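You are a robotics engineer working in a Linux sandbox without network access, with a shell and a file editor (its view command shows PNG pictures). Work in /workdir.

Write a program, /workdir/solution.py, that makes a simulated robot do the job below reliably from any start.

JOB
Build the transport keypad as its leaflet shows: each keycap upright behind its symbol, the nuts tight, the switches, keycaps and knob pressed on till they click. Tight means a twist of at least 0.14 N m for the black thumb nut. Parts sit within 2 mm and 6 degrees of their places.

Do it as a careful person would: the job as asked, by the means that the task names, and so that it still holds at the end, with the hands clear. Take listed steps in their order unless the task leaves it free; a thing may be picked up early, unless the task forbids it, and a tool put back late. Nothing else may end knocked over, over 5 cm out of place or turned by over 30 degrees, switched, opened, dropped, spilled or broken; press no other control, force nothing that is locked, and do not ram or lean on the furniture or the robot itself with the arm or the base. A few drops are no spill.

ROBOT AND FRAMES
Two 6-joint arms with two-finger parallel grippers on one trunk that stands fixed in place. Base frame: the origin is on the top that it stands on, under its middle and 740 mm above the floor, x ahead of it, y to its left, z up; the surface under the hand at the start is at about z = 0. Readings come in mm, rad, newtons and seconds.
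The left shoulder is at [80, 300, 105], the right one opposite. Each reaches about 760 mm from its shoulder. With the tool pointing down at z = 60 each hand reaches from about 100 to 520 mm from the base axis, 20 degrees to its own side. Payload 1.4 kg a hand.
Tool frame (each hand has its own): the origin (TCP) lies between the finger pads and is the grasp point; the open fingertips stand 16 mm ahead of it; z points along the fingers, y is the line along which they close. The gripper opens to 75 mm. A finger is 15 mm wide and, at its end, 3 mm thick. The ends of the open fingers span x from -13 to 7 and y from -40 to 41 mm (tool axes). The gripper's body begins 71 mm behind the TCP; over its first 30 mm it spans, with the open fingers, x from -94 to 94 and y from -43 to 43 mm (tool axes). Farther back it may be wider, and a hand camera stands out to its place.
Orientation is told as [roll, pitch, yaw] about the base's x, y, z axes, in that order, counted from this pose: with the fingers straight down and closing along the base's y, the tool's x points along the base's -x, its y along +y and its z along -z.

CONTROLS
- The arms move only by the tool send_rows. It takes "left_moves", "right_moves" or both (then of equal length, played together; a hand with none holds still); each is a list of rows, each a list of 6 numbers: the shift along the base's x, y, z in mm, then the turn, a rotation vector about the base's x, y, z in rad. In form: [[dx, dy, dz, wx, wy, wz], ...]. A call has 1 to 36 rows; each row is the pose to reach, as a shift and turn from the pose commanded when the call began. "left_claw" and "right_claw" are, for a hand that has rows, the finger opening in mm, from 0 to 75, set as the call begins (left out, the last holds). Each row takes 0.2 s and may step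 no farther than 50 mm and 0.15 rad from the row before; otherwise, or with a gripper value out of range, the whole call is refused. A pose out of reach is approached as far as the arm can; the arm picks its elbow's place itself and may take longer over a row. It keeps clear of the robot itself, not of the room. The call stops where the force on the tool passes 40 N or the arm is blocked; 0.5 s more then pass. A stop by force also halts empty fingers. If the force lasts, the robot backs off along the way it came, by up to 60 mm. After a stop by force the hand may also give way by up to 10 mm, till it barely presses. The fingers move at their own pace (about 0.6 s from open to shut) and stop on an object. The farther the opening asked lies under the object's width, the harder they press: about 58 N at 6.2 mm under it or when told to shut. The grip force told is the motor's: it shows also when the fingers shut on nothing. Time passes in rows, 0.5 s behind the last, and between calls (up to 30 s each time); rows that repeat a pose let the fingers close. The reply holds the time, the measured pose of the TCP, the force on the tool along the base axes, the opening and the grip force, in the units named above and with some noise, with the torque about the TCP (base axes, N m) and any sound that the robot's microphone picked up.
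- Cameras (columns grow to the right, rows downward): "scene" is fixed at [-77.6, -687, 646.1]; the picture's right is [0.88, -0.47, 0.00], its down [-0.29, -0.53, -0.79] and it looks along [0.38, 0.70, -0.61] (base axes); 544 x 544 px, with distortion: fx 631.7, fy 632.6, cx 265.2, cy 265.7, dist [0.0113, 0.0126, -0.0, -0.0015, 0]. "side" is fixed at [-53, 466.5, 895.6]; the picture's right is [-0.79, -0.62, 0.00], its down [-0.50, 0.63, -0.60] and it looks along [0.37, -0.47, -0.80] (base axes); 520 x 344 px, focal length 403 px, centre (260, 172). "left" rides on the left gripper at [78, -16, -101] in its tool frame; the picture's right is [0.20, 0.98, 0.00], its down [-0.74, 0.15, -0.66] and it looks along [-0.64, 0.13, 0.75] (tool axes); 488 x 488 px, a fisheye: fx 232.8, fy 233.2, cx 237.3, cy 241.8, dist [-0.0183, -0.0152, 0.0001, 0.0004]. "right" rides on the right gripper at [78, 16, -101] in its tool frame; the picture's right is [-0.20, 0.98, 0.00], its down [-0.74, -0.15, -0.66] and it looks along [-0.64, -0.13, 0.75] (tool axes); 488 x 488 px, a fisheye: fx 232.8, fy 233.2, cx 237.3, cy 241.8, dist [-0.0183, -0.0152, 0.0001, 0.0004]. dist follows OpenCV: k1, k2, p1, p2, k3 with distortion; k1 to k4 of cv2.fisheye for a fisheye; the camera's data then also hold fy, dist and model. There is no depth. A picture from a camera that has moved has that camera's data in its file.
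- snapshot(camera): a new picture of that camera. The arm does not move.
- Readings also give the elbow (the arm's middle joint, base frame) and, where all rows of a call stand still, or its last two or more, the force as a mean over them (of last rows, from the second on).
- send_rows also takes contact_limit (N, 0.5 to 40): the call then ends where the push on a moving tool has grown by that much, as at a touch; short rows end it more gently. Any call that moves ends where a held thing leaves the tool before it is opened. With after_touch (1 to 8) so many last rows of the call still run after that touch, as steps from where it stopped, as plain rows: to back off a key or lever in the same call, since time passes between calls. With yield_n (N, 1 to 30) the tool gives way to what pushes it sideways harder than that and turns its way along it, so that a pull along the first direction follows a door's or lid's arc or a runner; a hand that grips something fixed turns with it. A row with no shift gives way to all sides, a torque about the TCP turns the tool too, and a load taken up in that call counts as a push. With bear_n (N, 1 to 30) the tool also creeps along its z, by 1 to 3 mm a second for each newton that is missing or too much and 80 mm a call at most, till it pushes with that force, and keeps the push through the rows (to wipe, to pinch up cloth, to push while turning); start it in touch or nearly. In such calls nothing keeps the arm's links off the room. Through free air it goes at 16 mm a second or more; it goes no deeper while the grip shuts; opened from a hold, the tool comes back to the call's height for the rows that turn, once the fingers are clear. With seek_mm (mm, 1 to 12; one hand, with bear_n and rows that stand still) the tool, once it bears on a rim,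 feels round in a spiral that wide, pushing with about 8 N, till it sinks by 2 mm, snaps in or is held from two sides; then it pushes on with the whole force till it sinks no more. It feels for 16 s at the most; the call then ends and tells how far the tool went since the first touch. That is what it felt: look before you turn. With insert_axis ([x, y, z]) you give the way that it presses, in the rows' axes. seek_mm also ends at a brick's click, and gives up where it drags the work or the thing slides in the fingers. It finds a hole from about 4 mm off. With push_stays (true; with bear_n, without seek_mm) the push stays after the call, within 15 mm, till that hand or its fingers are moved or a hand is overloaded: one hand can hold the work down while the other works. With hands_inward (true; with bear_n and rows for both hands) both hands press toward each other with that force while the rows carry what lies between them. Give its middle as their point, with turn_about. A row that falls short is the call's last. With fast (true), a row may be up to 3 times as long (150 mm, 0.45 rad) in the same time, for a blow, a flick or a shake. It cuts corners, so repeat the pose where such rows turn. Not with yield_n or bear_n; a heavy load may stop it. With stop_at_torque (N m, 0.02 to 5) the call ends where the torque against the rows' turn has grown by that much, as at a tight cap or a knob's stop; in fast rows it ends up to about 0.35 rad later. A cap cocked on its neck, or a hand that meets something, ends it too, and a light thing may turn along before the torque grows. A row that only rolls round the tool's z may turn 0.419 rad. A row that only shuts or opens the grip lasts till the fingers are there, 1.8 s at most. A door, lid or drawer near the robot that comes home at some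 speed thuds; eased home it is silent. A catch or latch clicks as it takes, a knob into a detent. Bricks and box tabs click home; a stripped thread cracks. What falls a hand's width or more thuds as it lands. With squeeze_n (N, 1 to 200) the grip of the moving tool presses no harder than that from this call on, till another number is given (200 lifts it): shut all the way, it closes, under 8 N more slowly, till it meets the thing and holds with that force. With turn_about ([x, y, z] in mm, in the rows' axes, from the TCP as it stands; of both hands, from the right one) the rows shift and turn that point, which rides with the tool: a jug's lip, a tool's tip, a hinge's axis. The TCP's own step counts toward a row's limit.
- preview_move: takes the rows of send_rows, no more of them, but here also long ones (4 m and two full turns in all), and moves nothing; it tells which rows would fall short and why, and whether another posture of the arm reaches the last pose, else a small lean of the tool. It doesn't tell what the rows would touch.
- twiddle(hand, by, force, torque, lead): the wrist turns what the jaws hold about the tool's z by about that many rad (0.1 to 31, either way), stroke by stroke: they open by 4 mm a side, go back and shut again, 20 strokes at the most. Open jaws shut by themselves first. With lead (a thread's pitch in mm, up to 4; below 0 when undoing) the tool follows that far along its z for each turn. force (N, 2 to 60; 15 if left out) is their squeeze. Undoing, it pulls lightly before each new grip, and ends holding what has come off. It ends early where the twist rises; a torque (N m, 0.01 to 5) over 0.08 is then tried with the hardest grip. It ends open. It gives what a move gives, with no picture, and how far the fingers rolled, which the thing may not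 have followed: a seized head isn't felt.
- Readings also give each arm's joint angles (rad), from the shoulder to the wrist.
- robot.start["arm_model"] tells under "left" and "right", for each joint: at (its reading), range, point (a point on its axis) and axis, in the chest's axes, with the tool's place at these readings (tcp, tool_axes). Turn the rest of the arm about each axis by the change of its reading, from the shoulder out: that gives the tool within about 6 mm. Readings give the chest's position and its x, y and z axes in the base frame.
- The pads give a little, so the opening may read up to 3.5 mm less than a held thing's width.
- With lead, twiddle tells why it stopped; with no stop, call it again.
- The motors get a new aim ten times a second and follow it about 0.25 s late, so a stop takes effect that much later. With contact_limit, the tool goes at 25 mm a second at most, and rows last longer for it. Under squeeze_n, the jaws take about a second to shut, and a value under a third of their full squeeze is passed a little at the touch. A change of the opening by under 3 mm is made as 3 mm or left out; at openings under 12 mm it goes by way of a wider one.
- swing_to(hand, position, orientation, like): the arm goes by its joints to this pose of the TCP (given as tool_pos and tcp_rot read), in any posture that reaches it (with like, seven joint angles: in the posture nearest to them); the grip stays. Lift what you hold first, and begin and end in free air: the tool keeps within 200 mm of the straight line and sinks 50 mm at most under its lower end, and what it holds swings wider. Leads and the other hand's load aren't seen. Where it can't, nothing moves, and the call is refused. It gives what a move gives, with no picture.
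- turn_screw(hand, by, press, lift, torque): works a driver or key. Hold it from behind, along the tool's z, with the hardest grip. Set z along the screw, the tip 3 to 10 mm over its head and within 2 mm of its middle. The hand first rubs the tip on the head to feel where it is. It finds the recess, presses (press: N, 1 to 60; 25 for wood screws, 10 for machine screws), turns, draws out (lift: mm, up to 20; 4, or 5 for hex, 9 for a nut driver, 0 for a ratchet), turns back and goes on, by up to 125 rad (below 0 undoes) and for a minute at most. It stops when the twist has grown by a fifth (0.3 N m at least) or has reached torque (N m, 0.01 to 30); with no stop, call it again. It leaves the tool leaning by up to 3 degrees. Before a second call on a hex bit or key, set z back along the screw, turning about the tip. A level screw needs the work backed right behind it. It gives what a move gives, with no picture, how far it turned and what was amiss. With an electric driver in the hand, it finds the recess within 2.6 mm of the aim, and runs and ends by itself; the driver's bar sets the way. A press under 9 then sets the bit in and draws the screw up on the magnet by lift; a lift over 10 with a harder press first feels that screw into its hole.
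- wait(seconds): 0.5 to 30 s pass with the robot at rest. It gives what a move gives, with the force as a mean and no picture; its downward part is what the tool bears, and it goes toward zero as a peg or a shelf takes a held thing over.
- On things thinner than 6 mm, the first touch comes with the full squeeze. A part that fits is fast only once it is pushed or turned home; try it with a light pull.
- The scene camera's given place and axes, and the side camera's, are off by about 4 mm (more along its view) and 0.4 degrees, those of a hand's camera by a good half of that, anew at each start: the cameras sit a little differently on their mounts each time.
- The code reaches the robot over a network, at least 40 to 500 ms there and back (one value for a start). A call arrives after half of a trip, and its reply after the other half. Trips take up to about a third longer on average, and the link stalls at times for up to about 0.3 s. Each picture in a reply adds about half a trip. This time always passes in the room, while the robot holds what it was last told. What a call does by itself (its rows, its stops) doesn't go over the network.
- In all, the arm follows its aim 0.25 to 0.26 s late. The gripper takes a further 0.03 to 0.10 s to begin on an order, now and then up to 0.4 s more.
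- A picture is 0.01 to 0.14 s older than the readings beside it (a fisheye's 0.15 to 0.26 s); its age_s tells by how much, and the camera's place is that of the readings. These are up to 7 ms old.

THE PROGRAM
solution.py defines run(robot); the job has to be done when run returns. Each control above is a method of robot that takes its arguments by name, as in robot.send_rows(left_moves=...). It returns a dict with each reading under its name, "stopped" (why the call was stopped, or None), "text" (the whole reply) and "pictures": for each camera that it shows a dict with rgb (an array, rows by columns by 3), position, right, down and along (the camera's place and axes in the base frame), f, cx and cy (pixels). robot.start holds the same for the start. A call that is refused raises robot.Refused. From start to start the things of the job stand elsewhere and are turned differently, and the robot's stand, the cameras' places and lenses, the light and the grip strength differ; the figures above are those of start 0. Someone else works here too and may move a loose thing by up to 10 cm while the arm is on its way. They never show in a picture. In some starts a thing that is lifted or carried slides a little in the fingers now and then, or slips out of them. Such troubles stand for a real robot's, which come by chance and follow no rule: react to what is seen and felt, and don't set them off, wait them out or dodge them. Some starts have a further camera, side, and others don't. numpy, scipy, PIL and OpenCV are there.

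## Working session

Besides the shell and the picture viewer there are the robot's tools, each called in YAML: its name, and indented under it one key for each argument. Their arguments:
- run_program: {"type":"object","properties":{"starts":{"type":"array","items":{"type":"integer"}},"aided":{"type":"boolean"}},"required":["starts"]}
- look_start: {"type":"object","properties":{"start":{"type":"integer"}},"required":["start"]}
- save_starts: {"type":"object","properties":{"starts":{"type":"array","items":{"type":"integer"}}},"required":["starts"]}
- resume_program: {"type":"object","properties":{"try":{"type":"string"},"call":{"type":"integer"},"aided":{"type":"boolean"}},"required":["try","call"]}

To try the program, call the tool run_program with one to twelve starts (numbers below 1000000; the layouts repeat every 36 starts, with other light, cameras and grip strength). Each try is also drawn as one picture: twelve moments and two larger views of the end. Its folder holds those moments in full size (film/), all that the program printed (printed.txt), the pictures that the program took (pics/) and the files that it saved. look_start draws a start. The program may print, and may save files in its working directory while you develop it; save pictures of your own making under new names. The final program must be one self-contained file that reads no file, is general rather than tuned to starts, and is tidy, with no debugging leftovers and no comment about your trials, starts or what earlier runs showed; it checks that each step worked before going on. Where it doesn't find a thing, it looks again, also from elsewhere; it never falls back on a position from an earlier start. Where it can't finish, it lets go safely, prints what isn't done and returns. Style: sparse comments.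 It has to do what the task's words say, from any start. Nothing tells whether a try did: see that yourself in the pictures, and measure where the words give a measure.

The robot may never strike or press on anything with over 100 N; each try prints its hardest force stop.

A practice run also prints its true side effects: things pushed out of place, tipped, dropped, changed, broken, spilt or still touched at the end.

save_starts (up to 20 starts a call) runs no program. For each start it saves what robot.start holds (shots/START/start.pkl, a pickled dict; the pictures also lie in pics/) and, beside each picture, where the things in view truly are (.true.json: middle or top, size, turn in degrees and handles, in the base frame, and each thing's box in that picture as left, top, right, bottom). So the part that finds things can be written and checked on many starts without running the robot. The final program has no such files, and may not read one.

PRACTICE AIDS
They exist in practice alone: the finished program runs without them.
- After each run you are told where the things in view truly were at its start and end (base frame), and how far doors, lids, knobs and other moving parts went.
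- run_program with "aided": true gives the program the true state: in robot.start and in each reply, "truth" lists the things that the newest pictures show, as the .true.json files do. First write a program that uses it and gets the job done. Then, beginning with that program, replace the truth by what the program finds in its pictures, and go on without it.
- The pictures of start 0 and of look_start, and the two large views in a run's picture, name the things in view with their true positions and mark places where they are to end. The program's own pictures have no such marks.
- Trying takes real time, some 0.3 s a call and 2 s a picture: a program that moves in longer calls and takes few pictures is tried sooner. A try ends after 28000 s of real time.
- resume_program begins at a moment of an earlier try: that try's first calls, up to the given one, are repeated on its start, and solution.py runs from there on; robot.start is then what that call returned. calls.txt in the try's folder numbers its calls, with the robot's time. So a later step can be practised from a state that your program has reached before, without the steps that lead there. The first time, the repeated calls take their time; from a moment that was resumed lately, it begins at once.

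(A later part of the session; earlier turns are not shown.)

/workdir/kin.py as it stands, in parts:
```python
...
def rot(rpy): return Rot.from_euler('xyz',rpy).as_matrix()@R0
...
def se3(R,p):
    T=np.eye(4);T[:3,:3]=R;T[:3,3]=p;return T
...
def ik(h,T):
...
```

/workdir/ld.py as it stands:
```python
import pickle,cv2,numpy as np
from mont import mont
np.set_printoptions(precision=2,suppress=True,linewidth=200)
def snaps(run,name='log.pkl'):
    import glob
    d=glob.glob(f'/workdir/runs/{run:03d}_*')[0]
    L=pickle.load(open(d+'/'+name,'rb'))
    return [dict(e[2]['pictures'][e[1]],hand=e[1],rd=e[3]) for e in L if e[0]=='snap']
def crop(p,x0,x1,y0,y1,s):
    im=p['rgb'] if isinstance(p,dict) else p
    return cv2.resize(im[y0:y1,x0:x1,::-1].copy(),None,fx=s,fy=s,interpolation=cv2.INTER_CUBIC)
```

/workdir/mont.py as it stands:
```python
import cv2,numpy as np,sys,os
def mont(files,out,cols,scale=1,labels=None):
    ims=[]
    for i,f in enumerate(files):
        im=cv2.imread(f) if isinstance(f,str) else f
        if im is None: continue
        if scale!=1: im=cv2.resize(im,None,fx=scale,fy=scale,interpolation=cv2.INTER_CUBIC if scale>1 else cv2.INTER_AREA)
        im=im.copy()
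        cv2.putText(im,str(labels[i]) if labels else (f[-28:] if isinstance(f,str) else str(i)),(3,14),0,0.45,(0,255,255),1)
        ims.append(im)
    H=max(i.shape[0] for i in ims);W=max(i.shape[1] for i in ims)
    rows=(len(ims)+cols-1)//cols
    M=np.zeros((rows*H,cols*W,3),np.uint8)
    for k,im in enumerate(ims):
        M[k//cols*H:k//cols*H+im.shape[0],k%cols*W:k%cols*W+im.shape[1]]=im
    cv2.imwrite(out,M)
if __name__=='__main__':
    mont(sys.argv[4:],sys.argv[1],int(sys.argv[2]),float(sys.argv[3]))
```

View /workdir/v/a.png

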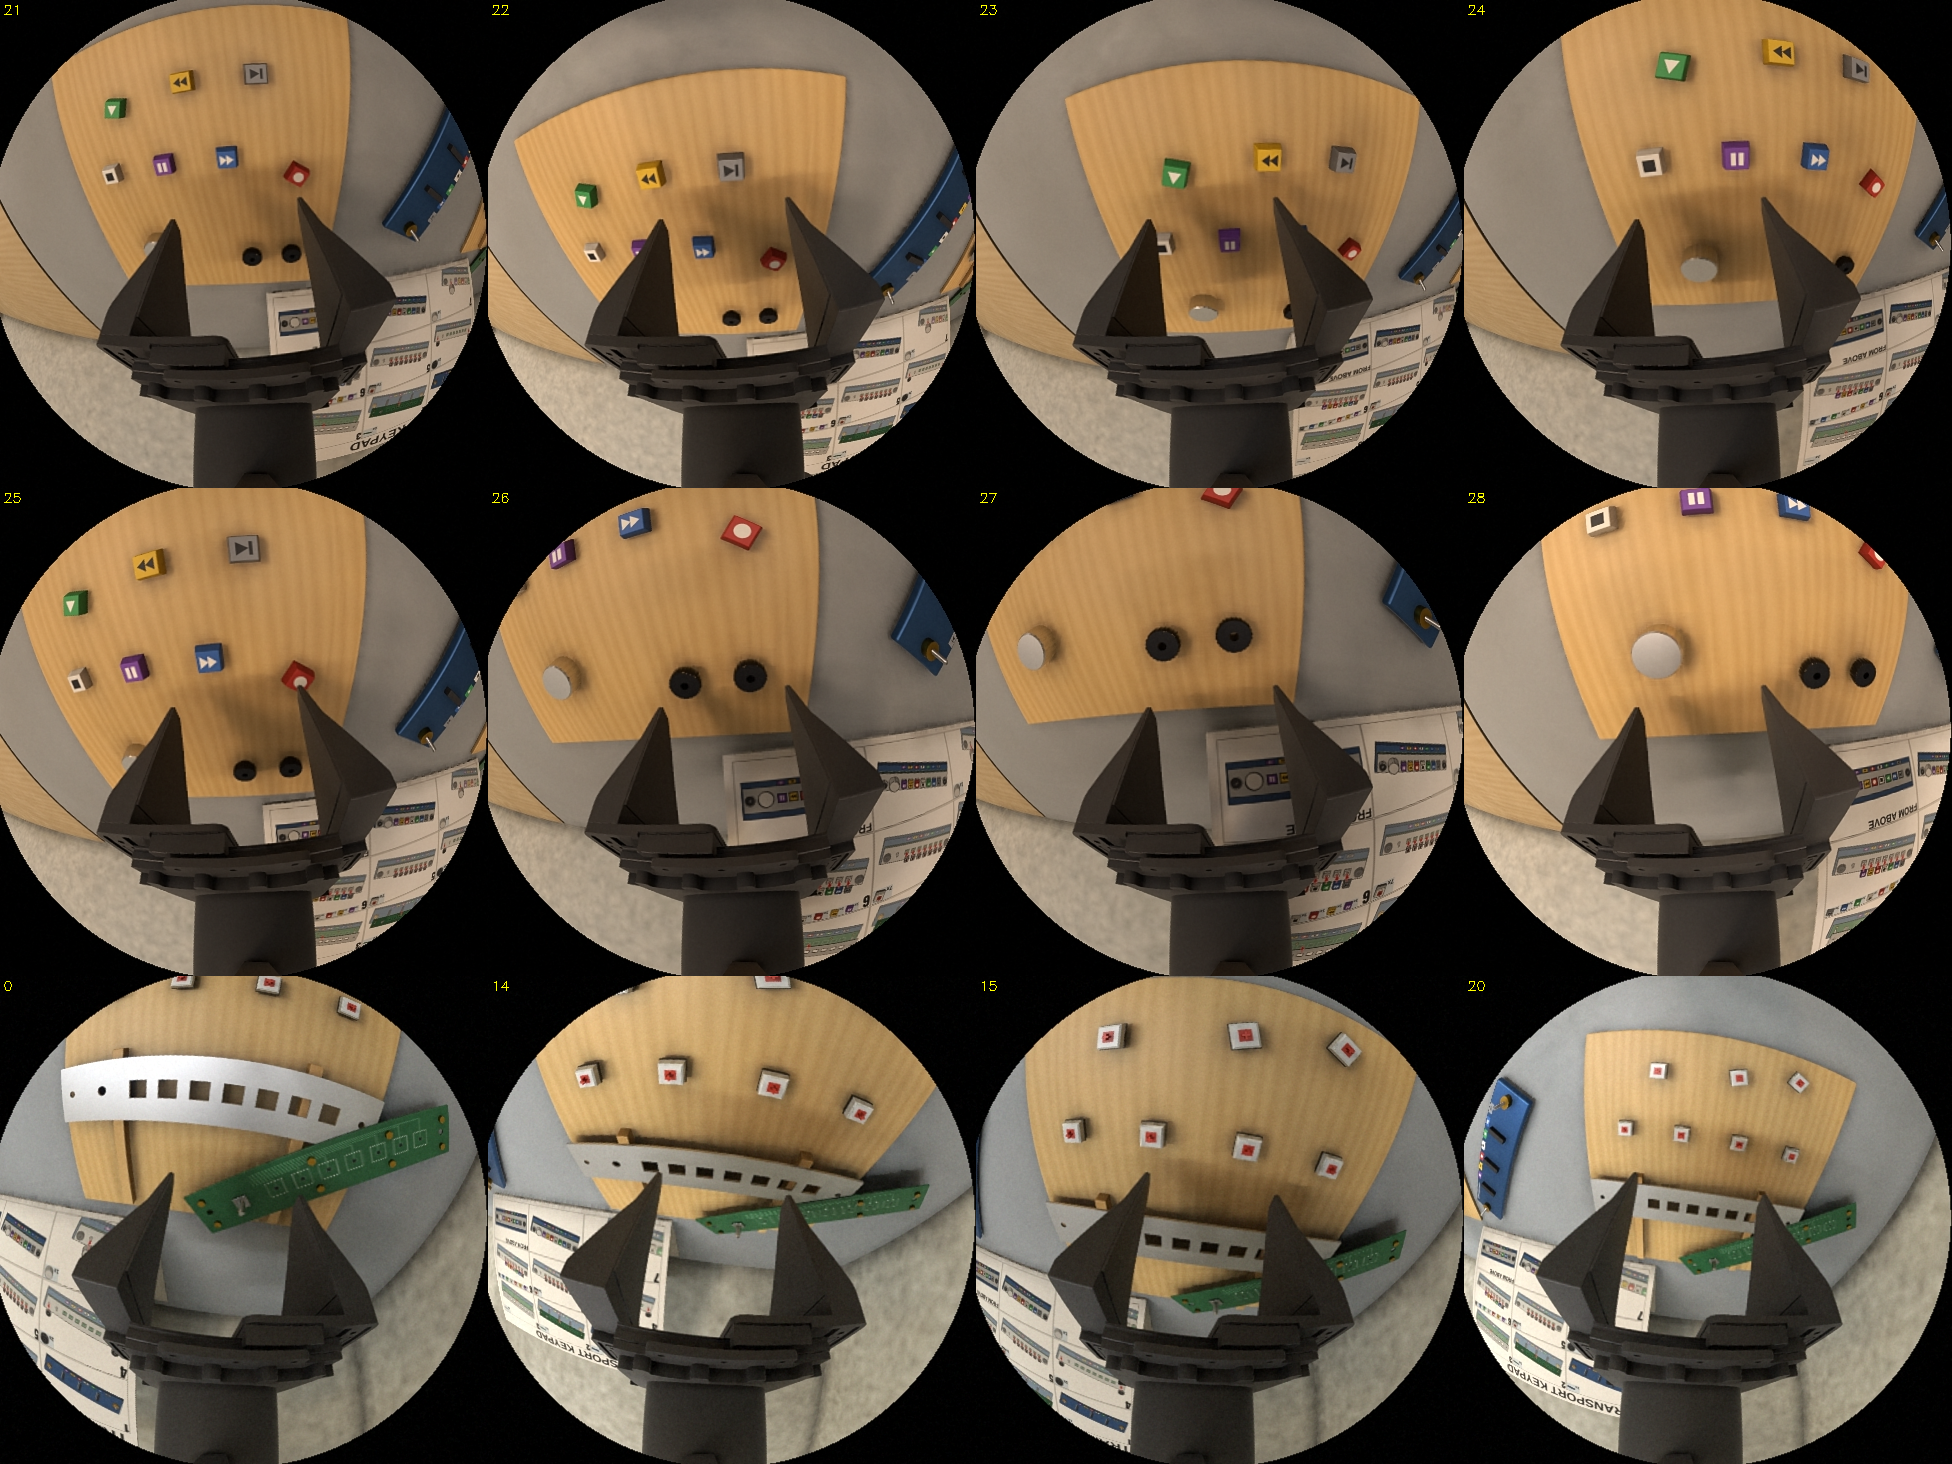

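```bash
cd /workdir && cat > t7.py <<'E'
from ld import *
import kin,glob
for run in (5,6):
    L=pickle.load(open(glob.glob(f'runs/{run:03d}_*')[0]+'/log.pkl','rb'))
    prev=None;rows=[]
    for e in L:
        if e[0]!='move': continue
        h,T,r=e[1:]
        qc=kin.ik(h,T);qm=kin.ik(h,kin.se3(kin.rot(r[h+'_tcp_rot']),r[h+'_tool_pos']))
        if prev is not None:
            rows.append(np.r_[np.degrees(qc-prev),np.degrees(qm-qc),r[h+'_force']])
        prev=qc
    R=np.array(rows)
    print(run)
    for r in R: print(' '.join('%6.1f'%x for x in r[:6]),' | ',' '.join('%5.2f'%x for x in r[6:12]),'|',r[12:])
print(L[1][3]['text']); print(L[1][3].keys())
E
python t7.py
```

```text
5
  -0.0    0.2   -0.3    0.1    0.0    0.0  |  -0.15  0.55 -0.19  0.30  0.21  0.15 | [-2.6  0.2 -1.1]
  -0.0    0.2   -0.3    0.1    0.0    0.0  |  -0.12  0.29  0.10  0.16  0.20  0.12 | [-0.3 -0.2 -0.3]
  -0.0    0.2   -0.3    0.1    0.0    0.0  |  -0.07  0.08  0.07  0.05  0.20  0.07 | [-0.9  0.4 -0.3]
  -0.0    0.2   -0.3    0.1    0.0    0.0  |  -0.08 -0.01  0.17  0.04  0.20  0.08 | [-1.2 -1.3 -0.3]
  -0.0    0.2   -0.3    0.1    0.0    0.0  |  -0.01 -0.17  0.13  0.01  0.23  0.01 | [-1.2  0.4 -0.7]
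  -0.0    0.2   -0.3    0.1    0.0    0.0  |  -0.00 -0.26  0.10  0.01  0.21  0.00 | [-1.4  0.1 -0.9]
   0.0   -0.2    0.3   -0.1    0.0   -0.0  |  -0.10 -0.00 -0.20  0.05  0.21 -0.02 | [-0.8 -0.3  0.3]
   0.0   -0.2    0.3   -0.1    0.0   -0.0  |  -0.09  0.22 -0.38  0.12  0.23  0.09 | [ 1.3 -0.3  0.4]
   0.0   -0.2    0.3   -0.1    0.0   -0.0  |  -0.05  0.37 -0.38  0.15  0.20  0.05 | [1.8 0.6 0.5]
   0.0   -0.2    0.3   -0.1    0.0   -0.0  |   0.02  0.40 -0.12  0.21  0.19  0.03 | [-1.7 -1.2 -0.5]
   0.0   -0.2    0.3   -0.1    0.0   -0.0  |  -0.08  0.53 -0.34  0.29  0.19  0.08 | [-1.2 -0.3 -0.1]
   0.0   -0.2    0.3   -0.1    0.0   -0.0  |  -0.12  0.66 -0.54  0.37  0.19  0.12 | [1.3 0.2 0.4]
   0.0   -0.2    0.3   -0.1    0.0   -0.0  |  -0.15  0.54 -0.39  0.34  0.19  0.15 | [2.4 0.3 0.7]
   0.0   -0.2    0.3   -0.1    0.0   -0.0  |  -0.18  0.49 -0.39  0.39  0.19  0.18 | [2.8 1.4 0.2]
   0.2    0.0   -0.0    0.0    0.0   -0.2  |  -0.18  0.49 -0.37  0.37  0.19  0.23 | [0.5 0.5 0.5]
   0.2    0.0   -0.0    0.0    0.0   -0.2  |  -0.14  0.43 -0.34  0.40  0.19  0.19 | [ 0.1 -0.5  0.1]
   0.2    0.0   -0.0    0.0    0.0   -0.2  |  -0.23  0.39 -0.28  0.39  0.19  0.29 | [ 0.4  0.3 -0.5]
   0.2    0.0   -0.0    0.0    0.0   -0.2  |  -0.33  0.30 -0.13  0.32  0.19  0.38 | [ 1.2 -0.1  0.6]
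   0.2    0.0   -0.0    0.0    0.0   -0.2  |  -0.10  0.30 -0.15  0.34  0.20  0.16 | [0.  0.  0.1]
   0.2    0.0   -0.0    0.0    0.0   -0.2  |  -0.10  0.26 -0.07  0.30  0.20  0.16 | [ 0.  -0.3  0. ]
  -0.2   -0.0    0.0   -0.0    0.0    0.2  |  -0.01  0.30 -0.12  0.32  0.20  0.01 | [ 0.6 -0.4  0.2]
  -0.2   -0.0    0.0   -0.0    0.0    0.2  |   0.06  0.34 -0.06  0.21  0.20 -0.06 | [1.1 0.  0.6]
  -0.2   -0.0    0.0   -0.0    0.0    0.2  |   0.16  0.36 -0.08  0.22  0.20 -0.16 | [0.6 0.6 0. ]
  -0.2   -0.0    0.0   -0.0    0.0    0.2  |   0.26  0.40 -0.14  0.23  0.20 -0.26 | [0.4 0.7 0.2]
  -0.2   -0.0    0.0   -0.0    0.0    0.2  |   0.26  0.35 -0.15  0.29  0.19 -0.26 | [-0.5  0.3 -1. ]
  -0.2   -0.0    0.0   -0.0    0.0    0.2  |   0.24  0.34 -0.08  0.01  0.16 -0.24 | [0.8 0.1 0.7]
  -0.2   -0.0    0.0   -0.0    0.0    0.2  |   0.17  0.41 -0.10  0.07  0.17 -0.17 | [ 1.   0.2 -0.1]
  -0.2   -0.0    0.0   -0.0    0.0    0.2  |   0.17  0.43 -0.22  0.17  0.17 -0.17 | [ 0.2 -0.3 -0.8]
   0.0   -0.0   -0.2    0.2    0.0    0.0  |   0.09  0.37  0.11 -0.10  0.17 -0.09 | [-0.7  0.  -0.7]
   0.0    0.0   -0.2    0.2    0.0    0.0  |   0.13  0.31  0.32 -0.25  0.17 -0.01 | [ 0.3 -0.4 -0.5]
   0.0    0.0   -0.2    0.2    0.0    0.0  |   0.09  0.40  0.15 -0.06  0.19 -0.09 | [-1.4  0.3 -0.9]
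   0.0    0.0   -0.2    0.2    0.0    0.0  |   0.05  0.36  0.10 -0.08  0.17 -0.05 | [-0.2  0.3  0.1]
   0.0    0.0   -0.2    0.2    0.0    0.0  |   0.11  0.32  0.24 -0.06  0.19  0.00 | [-0.6  0.3 -1.2]
   0.0    0.0   -0.2    0.2    0.0    0.0  |   0.08  0.27  0.24 -0.12  0.17  0.04 | [-0.5  0.1  0.1]
   0.0   -0.0    0.2   -0.2    0.0    0.0  |   0.04  0.31 -0.04  0.11  0.17 -0.04 | [0.  1.  0.5]
   0.0   -0.0    0.2   -0.2    0.0    0.0  |   0.04  0.31 -0.27  0.34  0.17 -0.04 | [ 0.  -0.6 -0.5]
   0.0   -0.0    0.2   -0.2    0.0    0.0  |   0.12  0.35 -0.35  0.38  0.17 -0.01 | [-0.3  0.8  0.3]
   0.0   -0.0    0.2   -0.2    0.0    0.0  |   0.13  0.28 -0.15  0.24  0.17 -0.01 | [1.3 1.5 0.2]
   0.0   -0.0    0.2   -0.2    0.0    0.0  |   0.24  0.21  0.17  0.23  0.20 -0.07 | [-3.5 -0.5 -1. ]
   0.0    0.0    0.2   -0.2    0.0    0.0  |   0.06  0.25 -0.17  0.30  0.17  0.05 | [ 1.3  0.1 -0.3]
   0.0    0.0    0.2   -0.2    0.0    0.0  |   0.08  0.23 -0.40  0.55  0.17  0.03 | [ 1.4 -0.2  0.4]
   0.0    0.0    0.2   -0.2    0.0    0.0  |   0.13  0.26 -0.35  0.30  0.15 -0.01 | [0.6 1.3 0.6]
  30.8   15.8  -22.4    6.6    0.0  -13.6  |  -0.21 -0.03 -0.17  0.19  0.31  0.10 | [-1.5 -1.5 -1.2]
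  17.3   -4.1   18.7  -14.5    0.0  -60.3  |  -0.43  0.20 -0.26  0.20  0.21  0.43 | [ 0.4  0.7 -0.2]
  -6.5    2.0   -2.9    0.9    0.0    6.5  |   0.03  0.03 -0.18 -0.13  0.07  0.08 | [-2.3 -2.4 -1.7]
  -6.2    3.2   -4.8    1.6    0.0    6.2  |  -0.02 -0.04 -0.36  0.21 -0.05  0.02 | [-1.1 -1.9 -0.6]
  -5.7    4.4   -6.9    2.5    0.0    5.7  |   0.11  0.08 -0.47  0.13 -0.13 -0.11 | [-1.  -1.3  0. ]
  -5.2    5.9   -9.6    3.8    0.0    5.2  |   0.04  0.02 -0.20 -0.03 -0.14 -0.04 | [-1.6 -1.3 -0.6]
  -4.7    8.2  -14.2    6.1    0.0    4.7  |   0.01  0.55 -1.47  0.59 -0.26  0.11 | [-1.1 -0.5 -0.3]
  12.9   -3.2    5.7   -2.5    0.0   77.1  |  -0.17  0.49 -0.66  0.53 -0.03 -0.23 | [-1.  -0.5 -1. ]
   5.0   -4.6    8.0   -3.4    0.0   -5.0  |  -0.12  0.74 -0.33  0.45  0.02  0.06 | [ 2.1  1.2 -0.1]
   5.3   -3.2    5.3   -2.1    0.0   -5.3  |  -0.18  1.01 -0.97  0.70  0.12  0.12 | [0.9 0.2 0.7]
   5.5   -2.0    3.3   -1.3    0.0   -5.5  |  -0.20  1.00 -1.02  0.86  0.18  0.15 | [ 1.2  1.1 -0.3]
   5.6   -0.9    1.5   -0.6    0.0   -5.6  |  -0.25  0.70 -0.68  0.68  0.20  0.19 | [ 0.1  1.6 -0.1]
   5.7    0.2   -0.3    0.1    0.0   -5.7  |  -0.08  0.38 -0.15  0.32  0.27  0.03 | [-1.  -1.  -0.3]
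 -16.9   -3.3   -5.0    8.3    0.0   16.9  |   0.22  1.08 -0.49 -0.06  0.05 -0.39 | [-0.3  0.5 -0.5]
  -8.2  -14.1   22.7   -8.5    0.0    8.2  |   0.19  0.72 -0.94  0.87 -0.07 -0.36 | [ 0.3  0.2 -0.1]
 -13.2  -18.9   30.1  -35.4   15.8    9.8  |   0.32  0.13 -0.29  0.32 -0.64 -0.29 | [1.1 0.  0.7]
  14.0   -9.3    8.7   -2.3   -6.1  -12.9  |  -0.15  0.09  0.04  0.05 -0.01  0.11 | [0.6 0.6 1.1]
  12.3   34.8  -45.6   37.9   -9.7   51.9  |  -0.08 -0.14  0.02 -0.13  0.03 -0.15 | [-0.5 -1.4 -0.8]
  -4.4    7.1  -10.6    3.5    0.0  -52.9  |   0.07  0.08 -0.24  0.19  0.11  0.15 | [-0.8 -1.8 -0.6]
  -5.9   -1.6    2.4   -0.8    0.0  -51.4  |   0.24  0.60 -0.55  0.44 -0.01 -0.01 | [-0.8  1.  -0.5]
  -2.9  -10.7   15.4   -4.7    0.0  -65.8  |  -0.01  0.44 -0.45  0.30  0.05  0.12 | [3.  1.9 0.6]
 -33.6   -9.1    9.3   -0.2    0.0   90.9  |   0.22  0.32 -0.15 -0.11 -0.34 -0.22 | [1.1 1.6 0.8]
   6.4   -9.7   21.2  -11.4    0.0   -6.4  |   0.11  0.44 -0.68  0.67 -0.06 -0.05 | [1.3 0.2 0. ]
 -19.9   -1.9    1.9    0.0    0.0   19.9  |   0.29  0.16 -0.25  0.19 -0.29 -0.29 | [ 0.8 -0.7  0.9]
  -2.5   15.2  -17.0    1.8    0.0    2.5  |   0.16 -0.35  0.20 -0.18 -0.36 -0.22 | [-1.   0.3  0.4]
  17.5    0.6   -0.8    0.2    0.0  -17.5  |  -0.11 -0.25  0.38 -0.30 -0.03  0.11 | [-0.5  0.5 -0.6]
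  -0.5   22.6  -33.0   10.4    0.0    0.5  |   0.14 -0.12  0.31 -0.60  0.04 -0.14 | [-1.2 -0.3  0. ]
  -0.7    8.3  -14.1    5.7    0.0    0.7  |   0.10 -0.36  0.70 -0.73 -0.07 -0.22 | [-2.8  0.  -0.2]
 -13.4   -9.7   16.3   -6.6    0.0   13.4  |   0.07  0.40  0.14  0.02 -0.21 -0.19 | [ 2.  -0.1  0.1]
   4.0  -10.4   10.2    0.2    0.0   -4.0  |   0.07  0.42 -0.29 -0.30 -0.23 -0.07 | [1.7 0.2 0.2]
   0.0    0.0    0.0    0.0    0.0    0.0  |   0.05  0.39 -0.11 -0.11 -0.23 -0.05 | [ 0.   0.1 -0.2]
   0.0    0.0    0.0    0.0    0.0    0.0  |   0.12  0.45 -0.20  0.15 -0.17 -0.00 | [ 0.3  0.6 -0.8]
   0.0    0.0    0.0    0.0    0.0    0.0  |   0.04  0.34 -0.08  0.02  0.00 -0.04 | [-0.8 -0.6 -0.1]
   0.0    0.0    0.0    0.0    0.0    0.0  |   0.09  0.40 -0.17  0.17 -0.11 -0.09 | [-1.   1.2 -0.2]
6
  -9.7   -2.6    6.3   -3.7    0.0    9.7  |   0.05  0.64 -0.63  0.81 -0.17 -0.17 | [-1.2  0.2 -0.6]
  -7.2   -4.4    9.0   -4.5    0.0    7.2  |   0.22  1.02 -1.25  1.02 -0.15 -0.34 | [2.4 0.7 1.2]
  14.2   -5.2    7.4   -2.2    0.0  -14.2  |  -0.42  0.26 -0.38  0.71 -0.06  0.42 | [ 0.9 -1.2 -0.3]
  10.6   11.1  -19.7    8.6    0.0    6.5  |  -0.40 -0.84  0.80 -0.48  0.07  0.00 | [-1.3 -0.7 -0.4]
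   4.9   12.1  -19.9    7.8    0.0   12.3  |  -0.04 -0.37  0.18 -0.21  0.05 -0.19 | [ 0.7 -0.5 -0.2]
   5.2  -13.8   23.6   -9.9    0.0   46.4  |  -0.18  0.43  0.08 -0.11 -0.06 -0.34 | [ 0.8  0.1 -0.3]
  -7.6  -12.2   18.6   -6.4    0.0    7.6  |  -0.05  0.37 -0.54  0.55 -0.12 -0.07 | [0.6 0.8 0.5]
 -11.1   -5.3    9.1   -3.9    0.0   11.1  |  -0.04  0.19 -0.06  0.23 -0.19 -0.19 | [ 1.5  0.6 -0.1]
  10.5   17.4  -27.7   10.3    0.0    6.7  |  -0.03 -0.07 -0.35  0.14 -0.05 -0.43 | [-1.5 -0.8 -1. ]
  15.3    1.2   -1.9    0.7    0.0    1.9  |   0.18 -0.67  0.42 -0.28  0.03 -0.29 | [-1.3 -0.9  0. ]
 -17.5   -3.4    5.1   -1.8    0.0 -154.4  |  -0.04  0.19  0.20 -0.07  0.08  0.39 | [1.5 1.2 0.1]
 -12.7   -3.3    4.9   -1.6    0.0   -4.5  |   0.09  0.45 -0.59  0.50  0.04  0.25 | [1.3 0.  0. ]
 -16.9  -13.4   20.2   -6.7    0.0   -0.3  |   0.23  0.30 -0.57  0.78 -0.11 -0.00 | [ 0.9  0.3 -1. ]
  26.0  -18.9   17.6  -20.6   -6.9   61.3  |  -0.27  0.45 -0.57  0.52  0.07 -0.17 | [ 0.  -0.6  0.8]
  -2.8   17.4  -12.2   16.7    6.9    1.5  |  -0.08 -0.25  0.44 -0.43 -0.19  0.08 | [-0.6  0.4 -0.2]
  -9.9    4.0   -6.1    2.1    0.0    9.9  |  -0.12 -0.83  0.74 -0.39 -0.33  0.12 | [ 0.3  0.1 -0.4]
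   1.2  -12.2   15.2   -3.0    0.0   -1.2  |  -0.50  0.27 -0.15  0.31 -0.24  0.50 | [1.1 0.  0.2]
   2.5  -25.4   22.1  -25.0   -4.3   -1.5  |   0.09 -0.23 -0.07  0.40  0.09 -0.19 | [2.7 0.1 1.4]
   7.9   25.3  -22.0   25.0    4.3   48.3  |  -0.02 -0.17  0.34 -0.39  0.18 -0.26 | [-1.1 -0.8 -0.4]
  -4.1   -1.9  -17.8   19.7    0.0  -53.2  |   0.06 -0.02  0.29 -0.16  0.02  0.23 | [-0.7 -0.1 -0.6]
  -3.5  -17.2   30.4  -13.2    0.0    3.5  |   0.79  1.47 -2.32  1.24  0.07 -1.02 | [ 0.7 -0.5  0. ]
   0.0    0.0    0.0    0.0    0.0    0.0  |   0.89  1.47 -2.32  1.26 -0.04 -1.12 | [1.7 0.7 0.4]
   0.0    0.0    0.0    0.0    0.0    0.0  |   0.88  1.18 -1.97  1.07  0.05 -1.11 | [0.8 0.7 0. ]
   0.0    0.0    0.0    0.0    0.0    0.0  |   0.88  1.18 -1.97  1.07  0.05 -1.11 | [ 0.2 -0.6  0.7]
   0.0    0.0    0.0    0.0    0.0    0.0  |   0.98  1.31 -2.01  1.12 -0.04 -1.15 | [0.2 0.1 0.3]
   0.0    0.0    0.0    0.0    0.0    0.0  |   0.98  1.31 -2.01  1.12 -0.04 -1.15 | [0.4 0.2 0.2]
   0.0    0.0    0.0    0.0    0.0    0.0  |   0.95  1.11 -1.97  1.02  0.03 -1.06 | [ 0.8 -1.4  0.7]
   0.0    0.0    0.0    0.0    0.0    0.0  |   0.95  1.11 -1.97  1.02  0.03 -1.06 | [ 1.2  0.6 -0.4]
   0.0    0.0    0.0    0.0    0.0    0.0  |   0.73  1.11 -1.96  1.03  0.03 -0.73 | [-1.6  0.  -0.1]
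   0.0    0.0    0.0    0.0    0.0    0.0  |   0.73  1.11 -1.96  1.03  0.03 -0.73 | [-0.2 -0.2  0.4]
 -30.0   19.7  -33.0   13.3    0.0   30.0  |   1.09  0.80 -1.15  0.15 -0.23 -0.98 | [-1.2  1.  -0.6]
 -17.9   25.0  -29.4    4.3    0.0  -16.5  |   0.92  0.54 -2.06  1.24  0.13 -0.51 | [-1.5  2.2 -1. ]
  -2.9   -4.8   19.4  -14.6    0.0    2.9  |   0.82  1.14 -2.38  1.87  0.04 -0.82 | [ 1.4 -0.6  0.3]
   2.1   19.4  -30.2   10.8    0.0   -2.1  |   0.44  0.43 -2.43  1.49  0.04 -0.38 | [-0.1 -0.3  0. ]
  -6.6   -9.1   14.8   -5.8    0.0  -79.4  |   0.98  1.47 -2.86  2.04  0.00 -0.63 | [ 3.7 -3.3  0.2]
  -5.9  -14.4   17.5   -3.1    0.0    5.9  |   0.99  0.38 -0.89  0.84  0.06 -1.16 | [ 2.8 -2.9  0.9]
  18.2    3.3   -9.1    5.8    0.0  153.7  |   0.71  1.13 -2.24  1.52 -0.07 -1.22 | [ 0.8 -1.  -0.2]
   0.6  -15.4   19.3  -22.9  -13.1 -118.7  |   0.68  1.50 -2.62  1.83  0.09 -0.63 | [ 0.  -0.6 -0.4]
 -12.8   11.3  -11.9   12.8   28.9    9.6  |   1.00 -0.02 -1.19  0.59 -0.27 -1.31 | [-0.3  1.1 -1.2]
   2.4   -5.7   -3.6   16.2  -15.8   32.9  |   1.02  1.06 -2.35  1.28  0.29 -1.36 | [ 0.6 -0.6  0.3]
time: 2.0
left_tool_pos: [419.5, 398.1, 81.7]
left_tcp_rot: [-0.002, 0.005, 0.0]
left_force: [-1.0, -1.0, -0.7]
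left_mean force: [-3.27, -0.75, -0.96]
left_ft_torque: [0.04, 0.03, -0.01]
left_width: 75.0
left_grip_force: 0.0
left_joint angles: [-0.239, 0.578, 0.0, 1.25, 1.318, 1.571, -0.239]
left_elbow: [220.1, 338.9, 325.8]
right_tool_pos: [399.0, -296.0, 118.5]
right_tcp_rot: [0.006, 0.028, -0.002]
right_force: [0.1, -0.3, 1.0]
right_mean force: [0.35, 0.55, 0.05]
right_ft_torque: [0.01, 0.0, -0.01]
right_width: 75.0
right_grip_force: 0.1
right_joint angles: [0.007, 0.464, 0.0, 1.281, 1.424, 1.566, 0.009]
right_elbow: [198.1, -299.0, 341.0]
left joints allow a turn about the tool's z of: [1.745, -2.269]
chest position: [-0.1, -0.1, 105.0]
chest axes: [[1.0, 0.0, 0.0], [0.0, 1.0, 0.0], [0.0, 0.0, 1.0]]
dict_keys(['stopped', 'text', 'time', 'left_tool_pos', 'left_tcp_rot', 'left_force', 'left_mean force', 'left_ft_torque', 'left_width', 'left_grip_force', 'left_joint angles', 'left_elbow', 'right_tool_pos', 'right_tcp_rot', 'right_force', 'right_mean force', 'right_ft_torque', 'right_width', 'right_grip_force', 'right_joint angles', 'right_elbow', "left joints allow a turn about the tool's z of", 'chest position', 'chest axes', 'pictures'])
```

```bash
cd /workdir && python -c "
from ld import *
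S=snaps(5);S6=snaps(6)
def c(s,x,y,r=28,k=7): return crop(s,x-r,x+r,max(y-r,0),max(y-r,0)+2*r,k)
mont([c(S[24],208,66),c(S[24],315,52),c(S[24],187,162),c(S[24],272,156),c(S[23],253,240),c(S[22],215,247),c(S[22],286,259),c(S[25],243,60),c(S[26],253,42),c(S[27],187,156),c(S[28],194,164,36,5),c(S[23],229,307),c(S[27],60,160),c(S[22],243,317),c(S6[15],177,158),c(S6[15],268,60),c(S6[18],212,92),c(S6[18],257,182),c(S6[14],285,108),c(S6[17],228,118)],'v/a.png',5)
"
```

```text
(no output)
```

View /workdir/v/a.png

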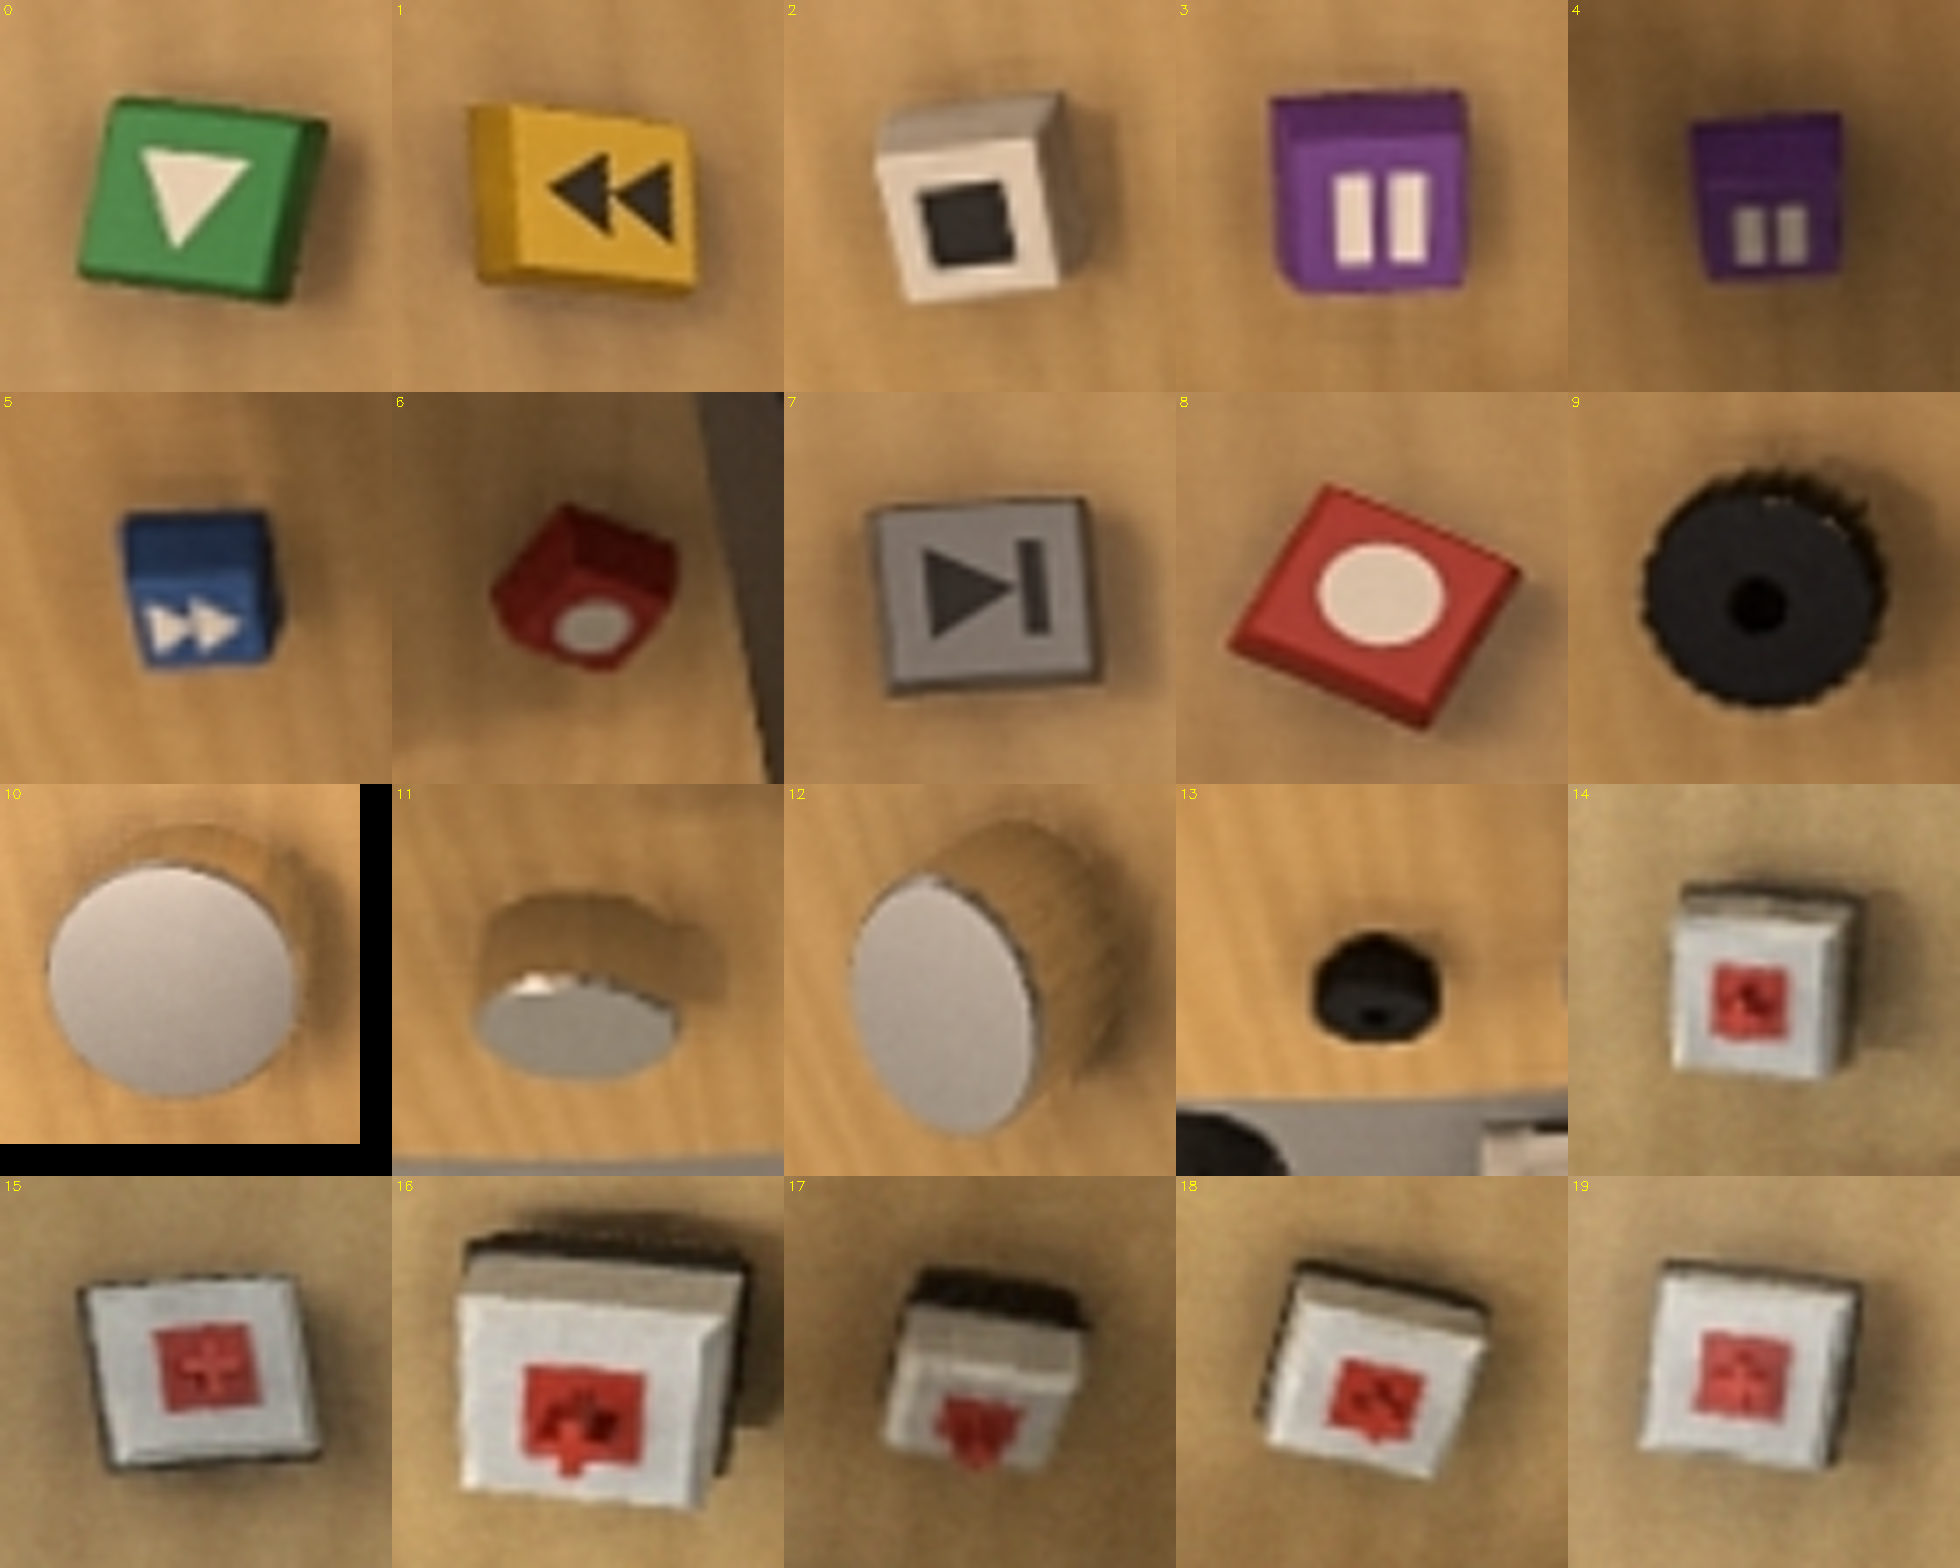

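```bash
cd /workdir && cat runs/006*/out.txt | cut -c1-260 | sed -n 18,42p; cat runs/005*/out.txt | cut -c1-200 | sed -n 1,46p; head -30 runs/006*/calls.txt | cut -c1-300
```

```text
left t42.3 [280. 330.  45.] err [-0.4 -3.1 -0.2] [-0.29  0.4   0.  ] F [1.1, 0.0, 0.2] w 75.0 []
left t44.5 [290. 330.  45.] err [-1.1  0.6  0.7] [ 0.15  0.11 -0.03] F [2.7, 0.1, 1.4] w 75.0 []
left t47.7 [290. 340.  45.] err [-0.4  0.5 -0.9] [ 0.24 -0.16 -0.29] F [-1.1, -0.8, -0.4] w 75.0 []
left t50.7 [280. 360. 130.] err [-0.6  0.  -1.1] [-0.    0.11  0.29] F [-0.7, -0.1, -0.6] w 75.0 []
left t52.5 [200. 330.  60.] err [5.1 3.9 5.9] [ 0.    0.4  -0.23] F [0.7, -0.5, 0.0] w 49.9 ["left hand out of reach, approached as far as the arm can: row 5 (row 5: the arm would meet the robot's body; short by 8.0 mm and 0.0 rad)"]
left t54.1 [200. 330.  60.] err [5.  3.9 5.9] [-0.11  0.4  -0.23] F [1.7, 0.7, 0.4] w 49.9 []
left t55.7 [200. 330.  60.] err [4.2 4.  5.2] [ 0.    0.29 -0.23] F [0.8, 0.7, 0.0] w 30.1 []
left t57.3 [200. 330.  60.] err [4.2 4.  5.2] [ 0.    0.29 -0.23] F [0.2, -0.6, 0.7] w 30.1 []
left t58.9 [200. 330.  60.] err [4.1 4.  5.1] [-0.11  0.4  -0.17] F [0.2, 0.1, 0.3] w 15.0 []
left t60.5 [200. 330.  60.] err [4.1 4.  5.1] [-0.11  0.4  -0.17] F [0.4, 0.2, 0.2] w 15.0 []
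left t62.1 [200. 330.  60.] err [4.4 4.1 5.3] [ 0.    0.17 -0.11] F [0.8, -1.4, 0.7] w 0.0 []
left t63.7 [200. 330.  60.] err [4.4 4.1 5.3] [ 0.    0.17 -0.11] F [1.2, 0.6, -0.4] w 0.0 []
left t65.5 [200. 330.  60.] err [4.5 3.3 5.3] [0.   0.17 0.  ] F [-1.6, 0.0, -0.1] w 74.6 []
left t67.1 [200. 330.  60.] err [4.5 3.3 5.3] [0.   0.17 0.  ] F [-0.2, -0.2, 0.4] w 74.6 []
left t69.7 [280. 200. 130.] err [5.9 2.8 1.3] [-0.29 -0.11  0.11] F [-1.2, 1.0, -0.6] w 74.6 []
left t72.2 [330.  80. 120.] err [6.1 3.3 5.3] [-0.07 -0.3   0.4 ] F [-1.5, 2.2, -1.0] w 74.6 []
left t74.0 [300.  80.  65.] err [5.9 2.1 3.8] [ 0.45  0.46 -0.  ] F [1.4, -0.6, 0.3] w 74.6 []
left t76.0 [370.  40.  65.] err [4.8 0.6 7.1] [-0.29 -0.43  0.06] F [-0.1, -0.3, 0.0] w 74.6 []
left t79.8 [370.  40.  65.] err [7.2 2.7 2.5] [0.47 0.46 0.34] F [3.7, -3.3, 0.2] w 74.6 []
left t81.6 [300.  60.  80.] err [5.4 3.4 1.8] [ 0.29  0.16 -0.17] F [2.8, -2.9, 0.9] w 74.6 []
left t88.0 [340.  60. 100.] err [4.8 2.1 3. ] [ 0.16  0.38 -0.52] F [0.8, -1.0, -0.2] w 74.6 []
left t92.8 [340. 100. 100.] err [6.6 1.4 3.5] [0.55 0.33 0.13] F [0.0, -0.6, -0.4] w 74.6 []
left t95.0 [340. 100. 100.] err [5.9 2.7 5.2] [-0.27 -0.1  -0.29] F [-0.3, 1.1, -1.2] w 74.6 []
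left t97.4 [260. 100. 140.] err [7.9 2.1 4.6] [ 0.2  -0.21 -0.34] F [0.6, -0.6, 0.3] w 74.6 []
1 2.0 s send_rows
2 2.2 s snapshot
3 3.9 s send_rows
4 4.0 s snapshot
5 5.6 s send_rows
6 5.8 s snapshot
7 7.7 s send_rows
8 7.8 s snapshot
9 9.7 s send_rows
10 9.8 s snapshot
11 11.5 s send_rows
12 11.6 s snapshot
13 14.3 s send_rows
14 14.4 s snapshot
15 16.1 s send_rows
16 16.2 s snapshot
17 17.9 s send_rows
18 18.0 s snapshot
19 20.1 s send_rows
20 20.2 s snapshot
21 22.3 s send_rows
22 22.4 s snapshot
23 28.7 s send_rows
24 28.8 s snapshot
25 30.7 s send_rows
26 30.8 s snapshot
27 32.9 s send_rows
28 33.0 s snapshot
29 36.7 s send_rows
30 36.8 s snapshotcat: 'runs/005*/out.txt': No such file or directory
```

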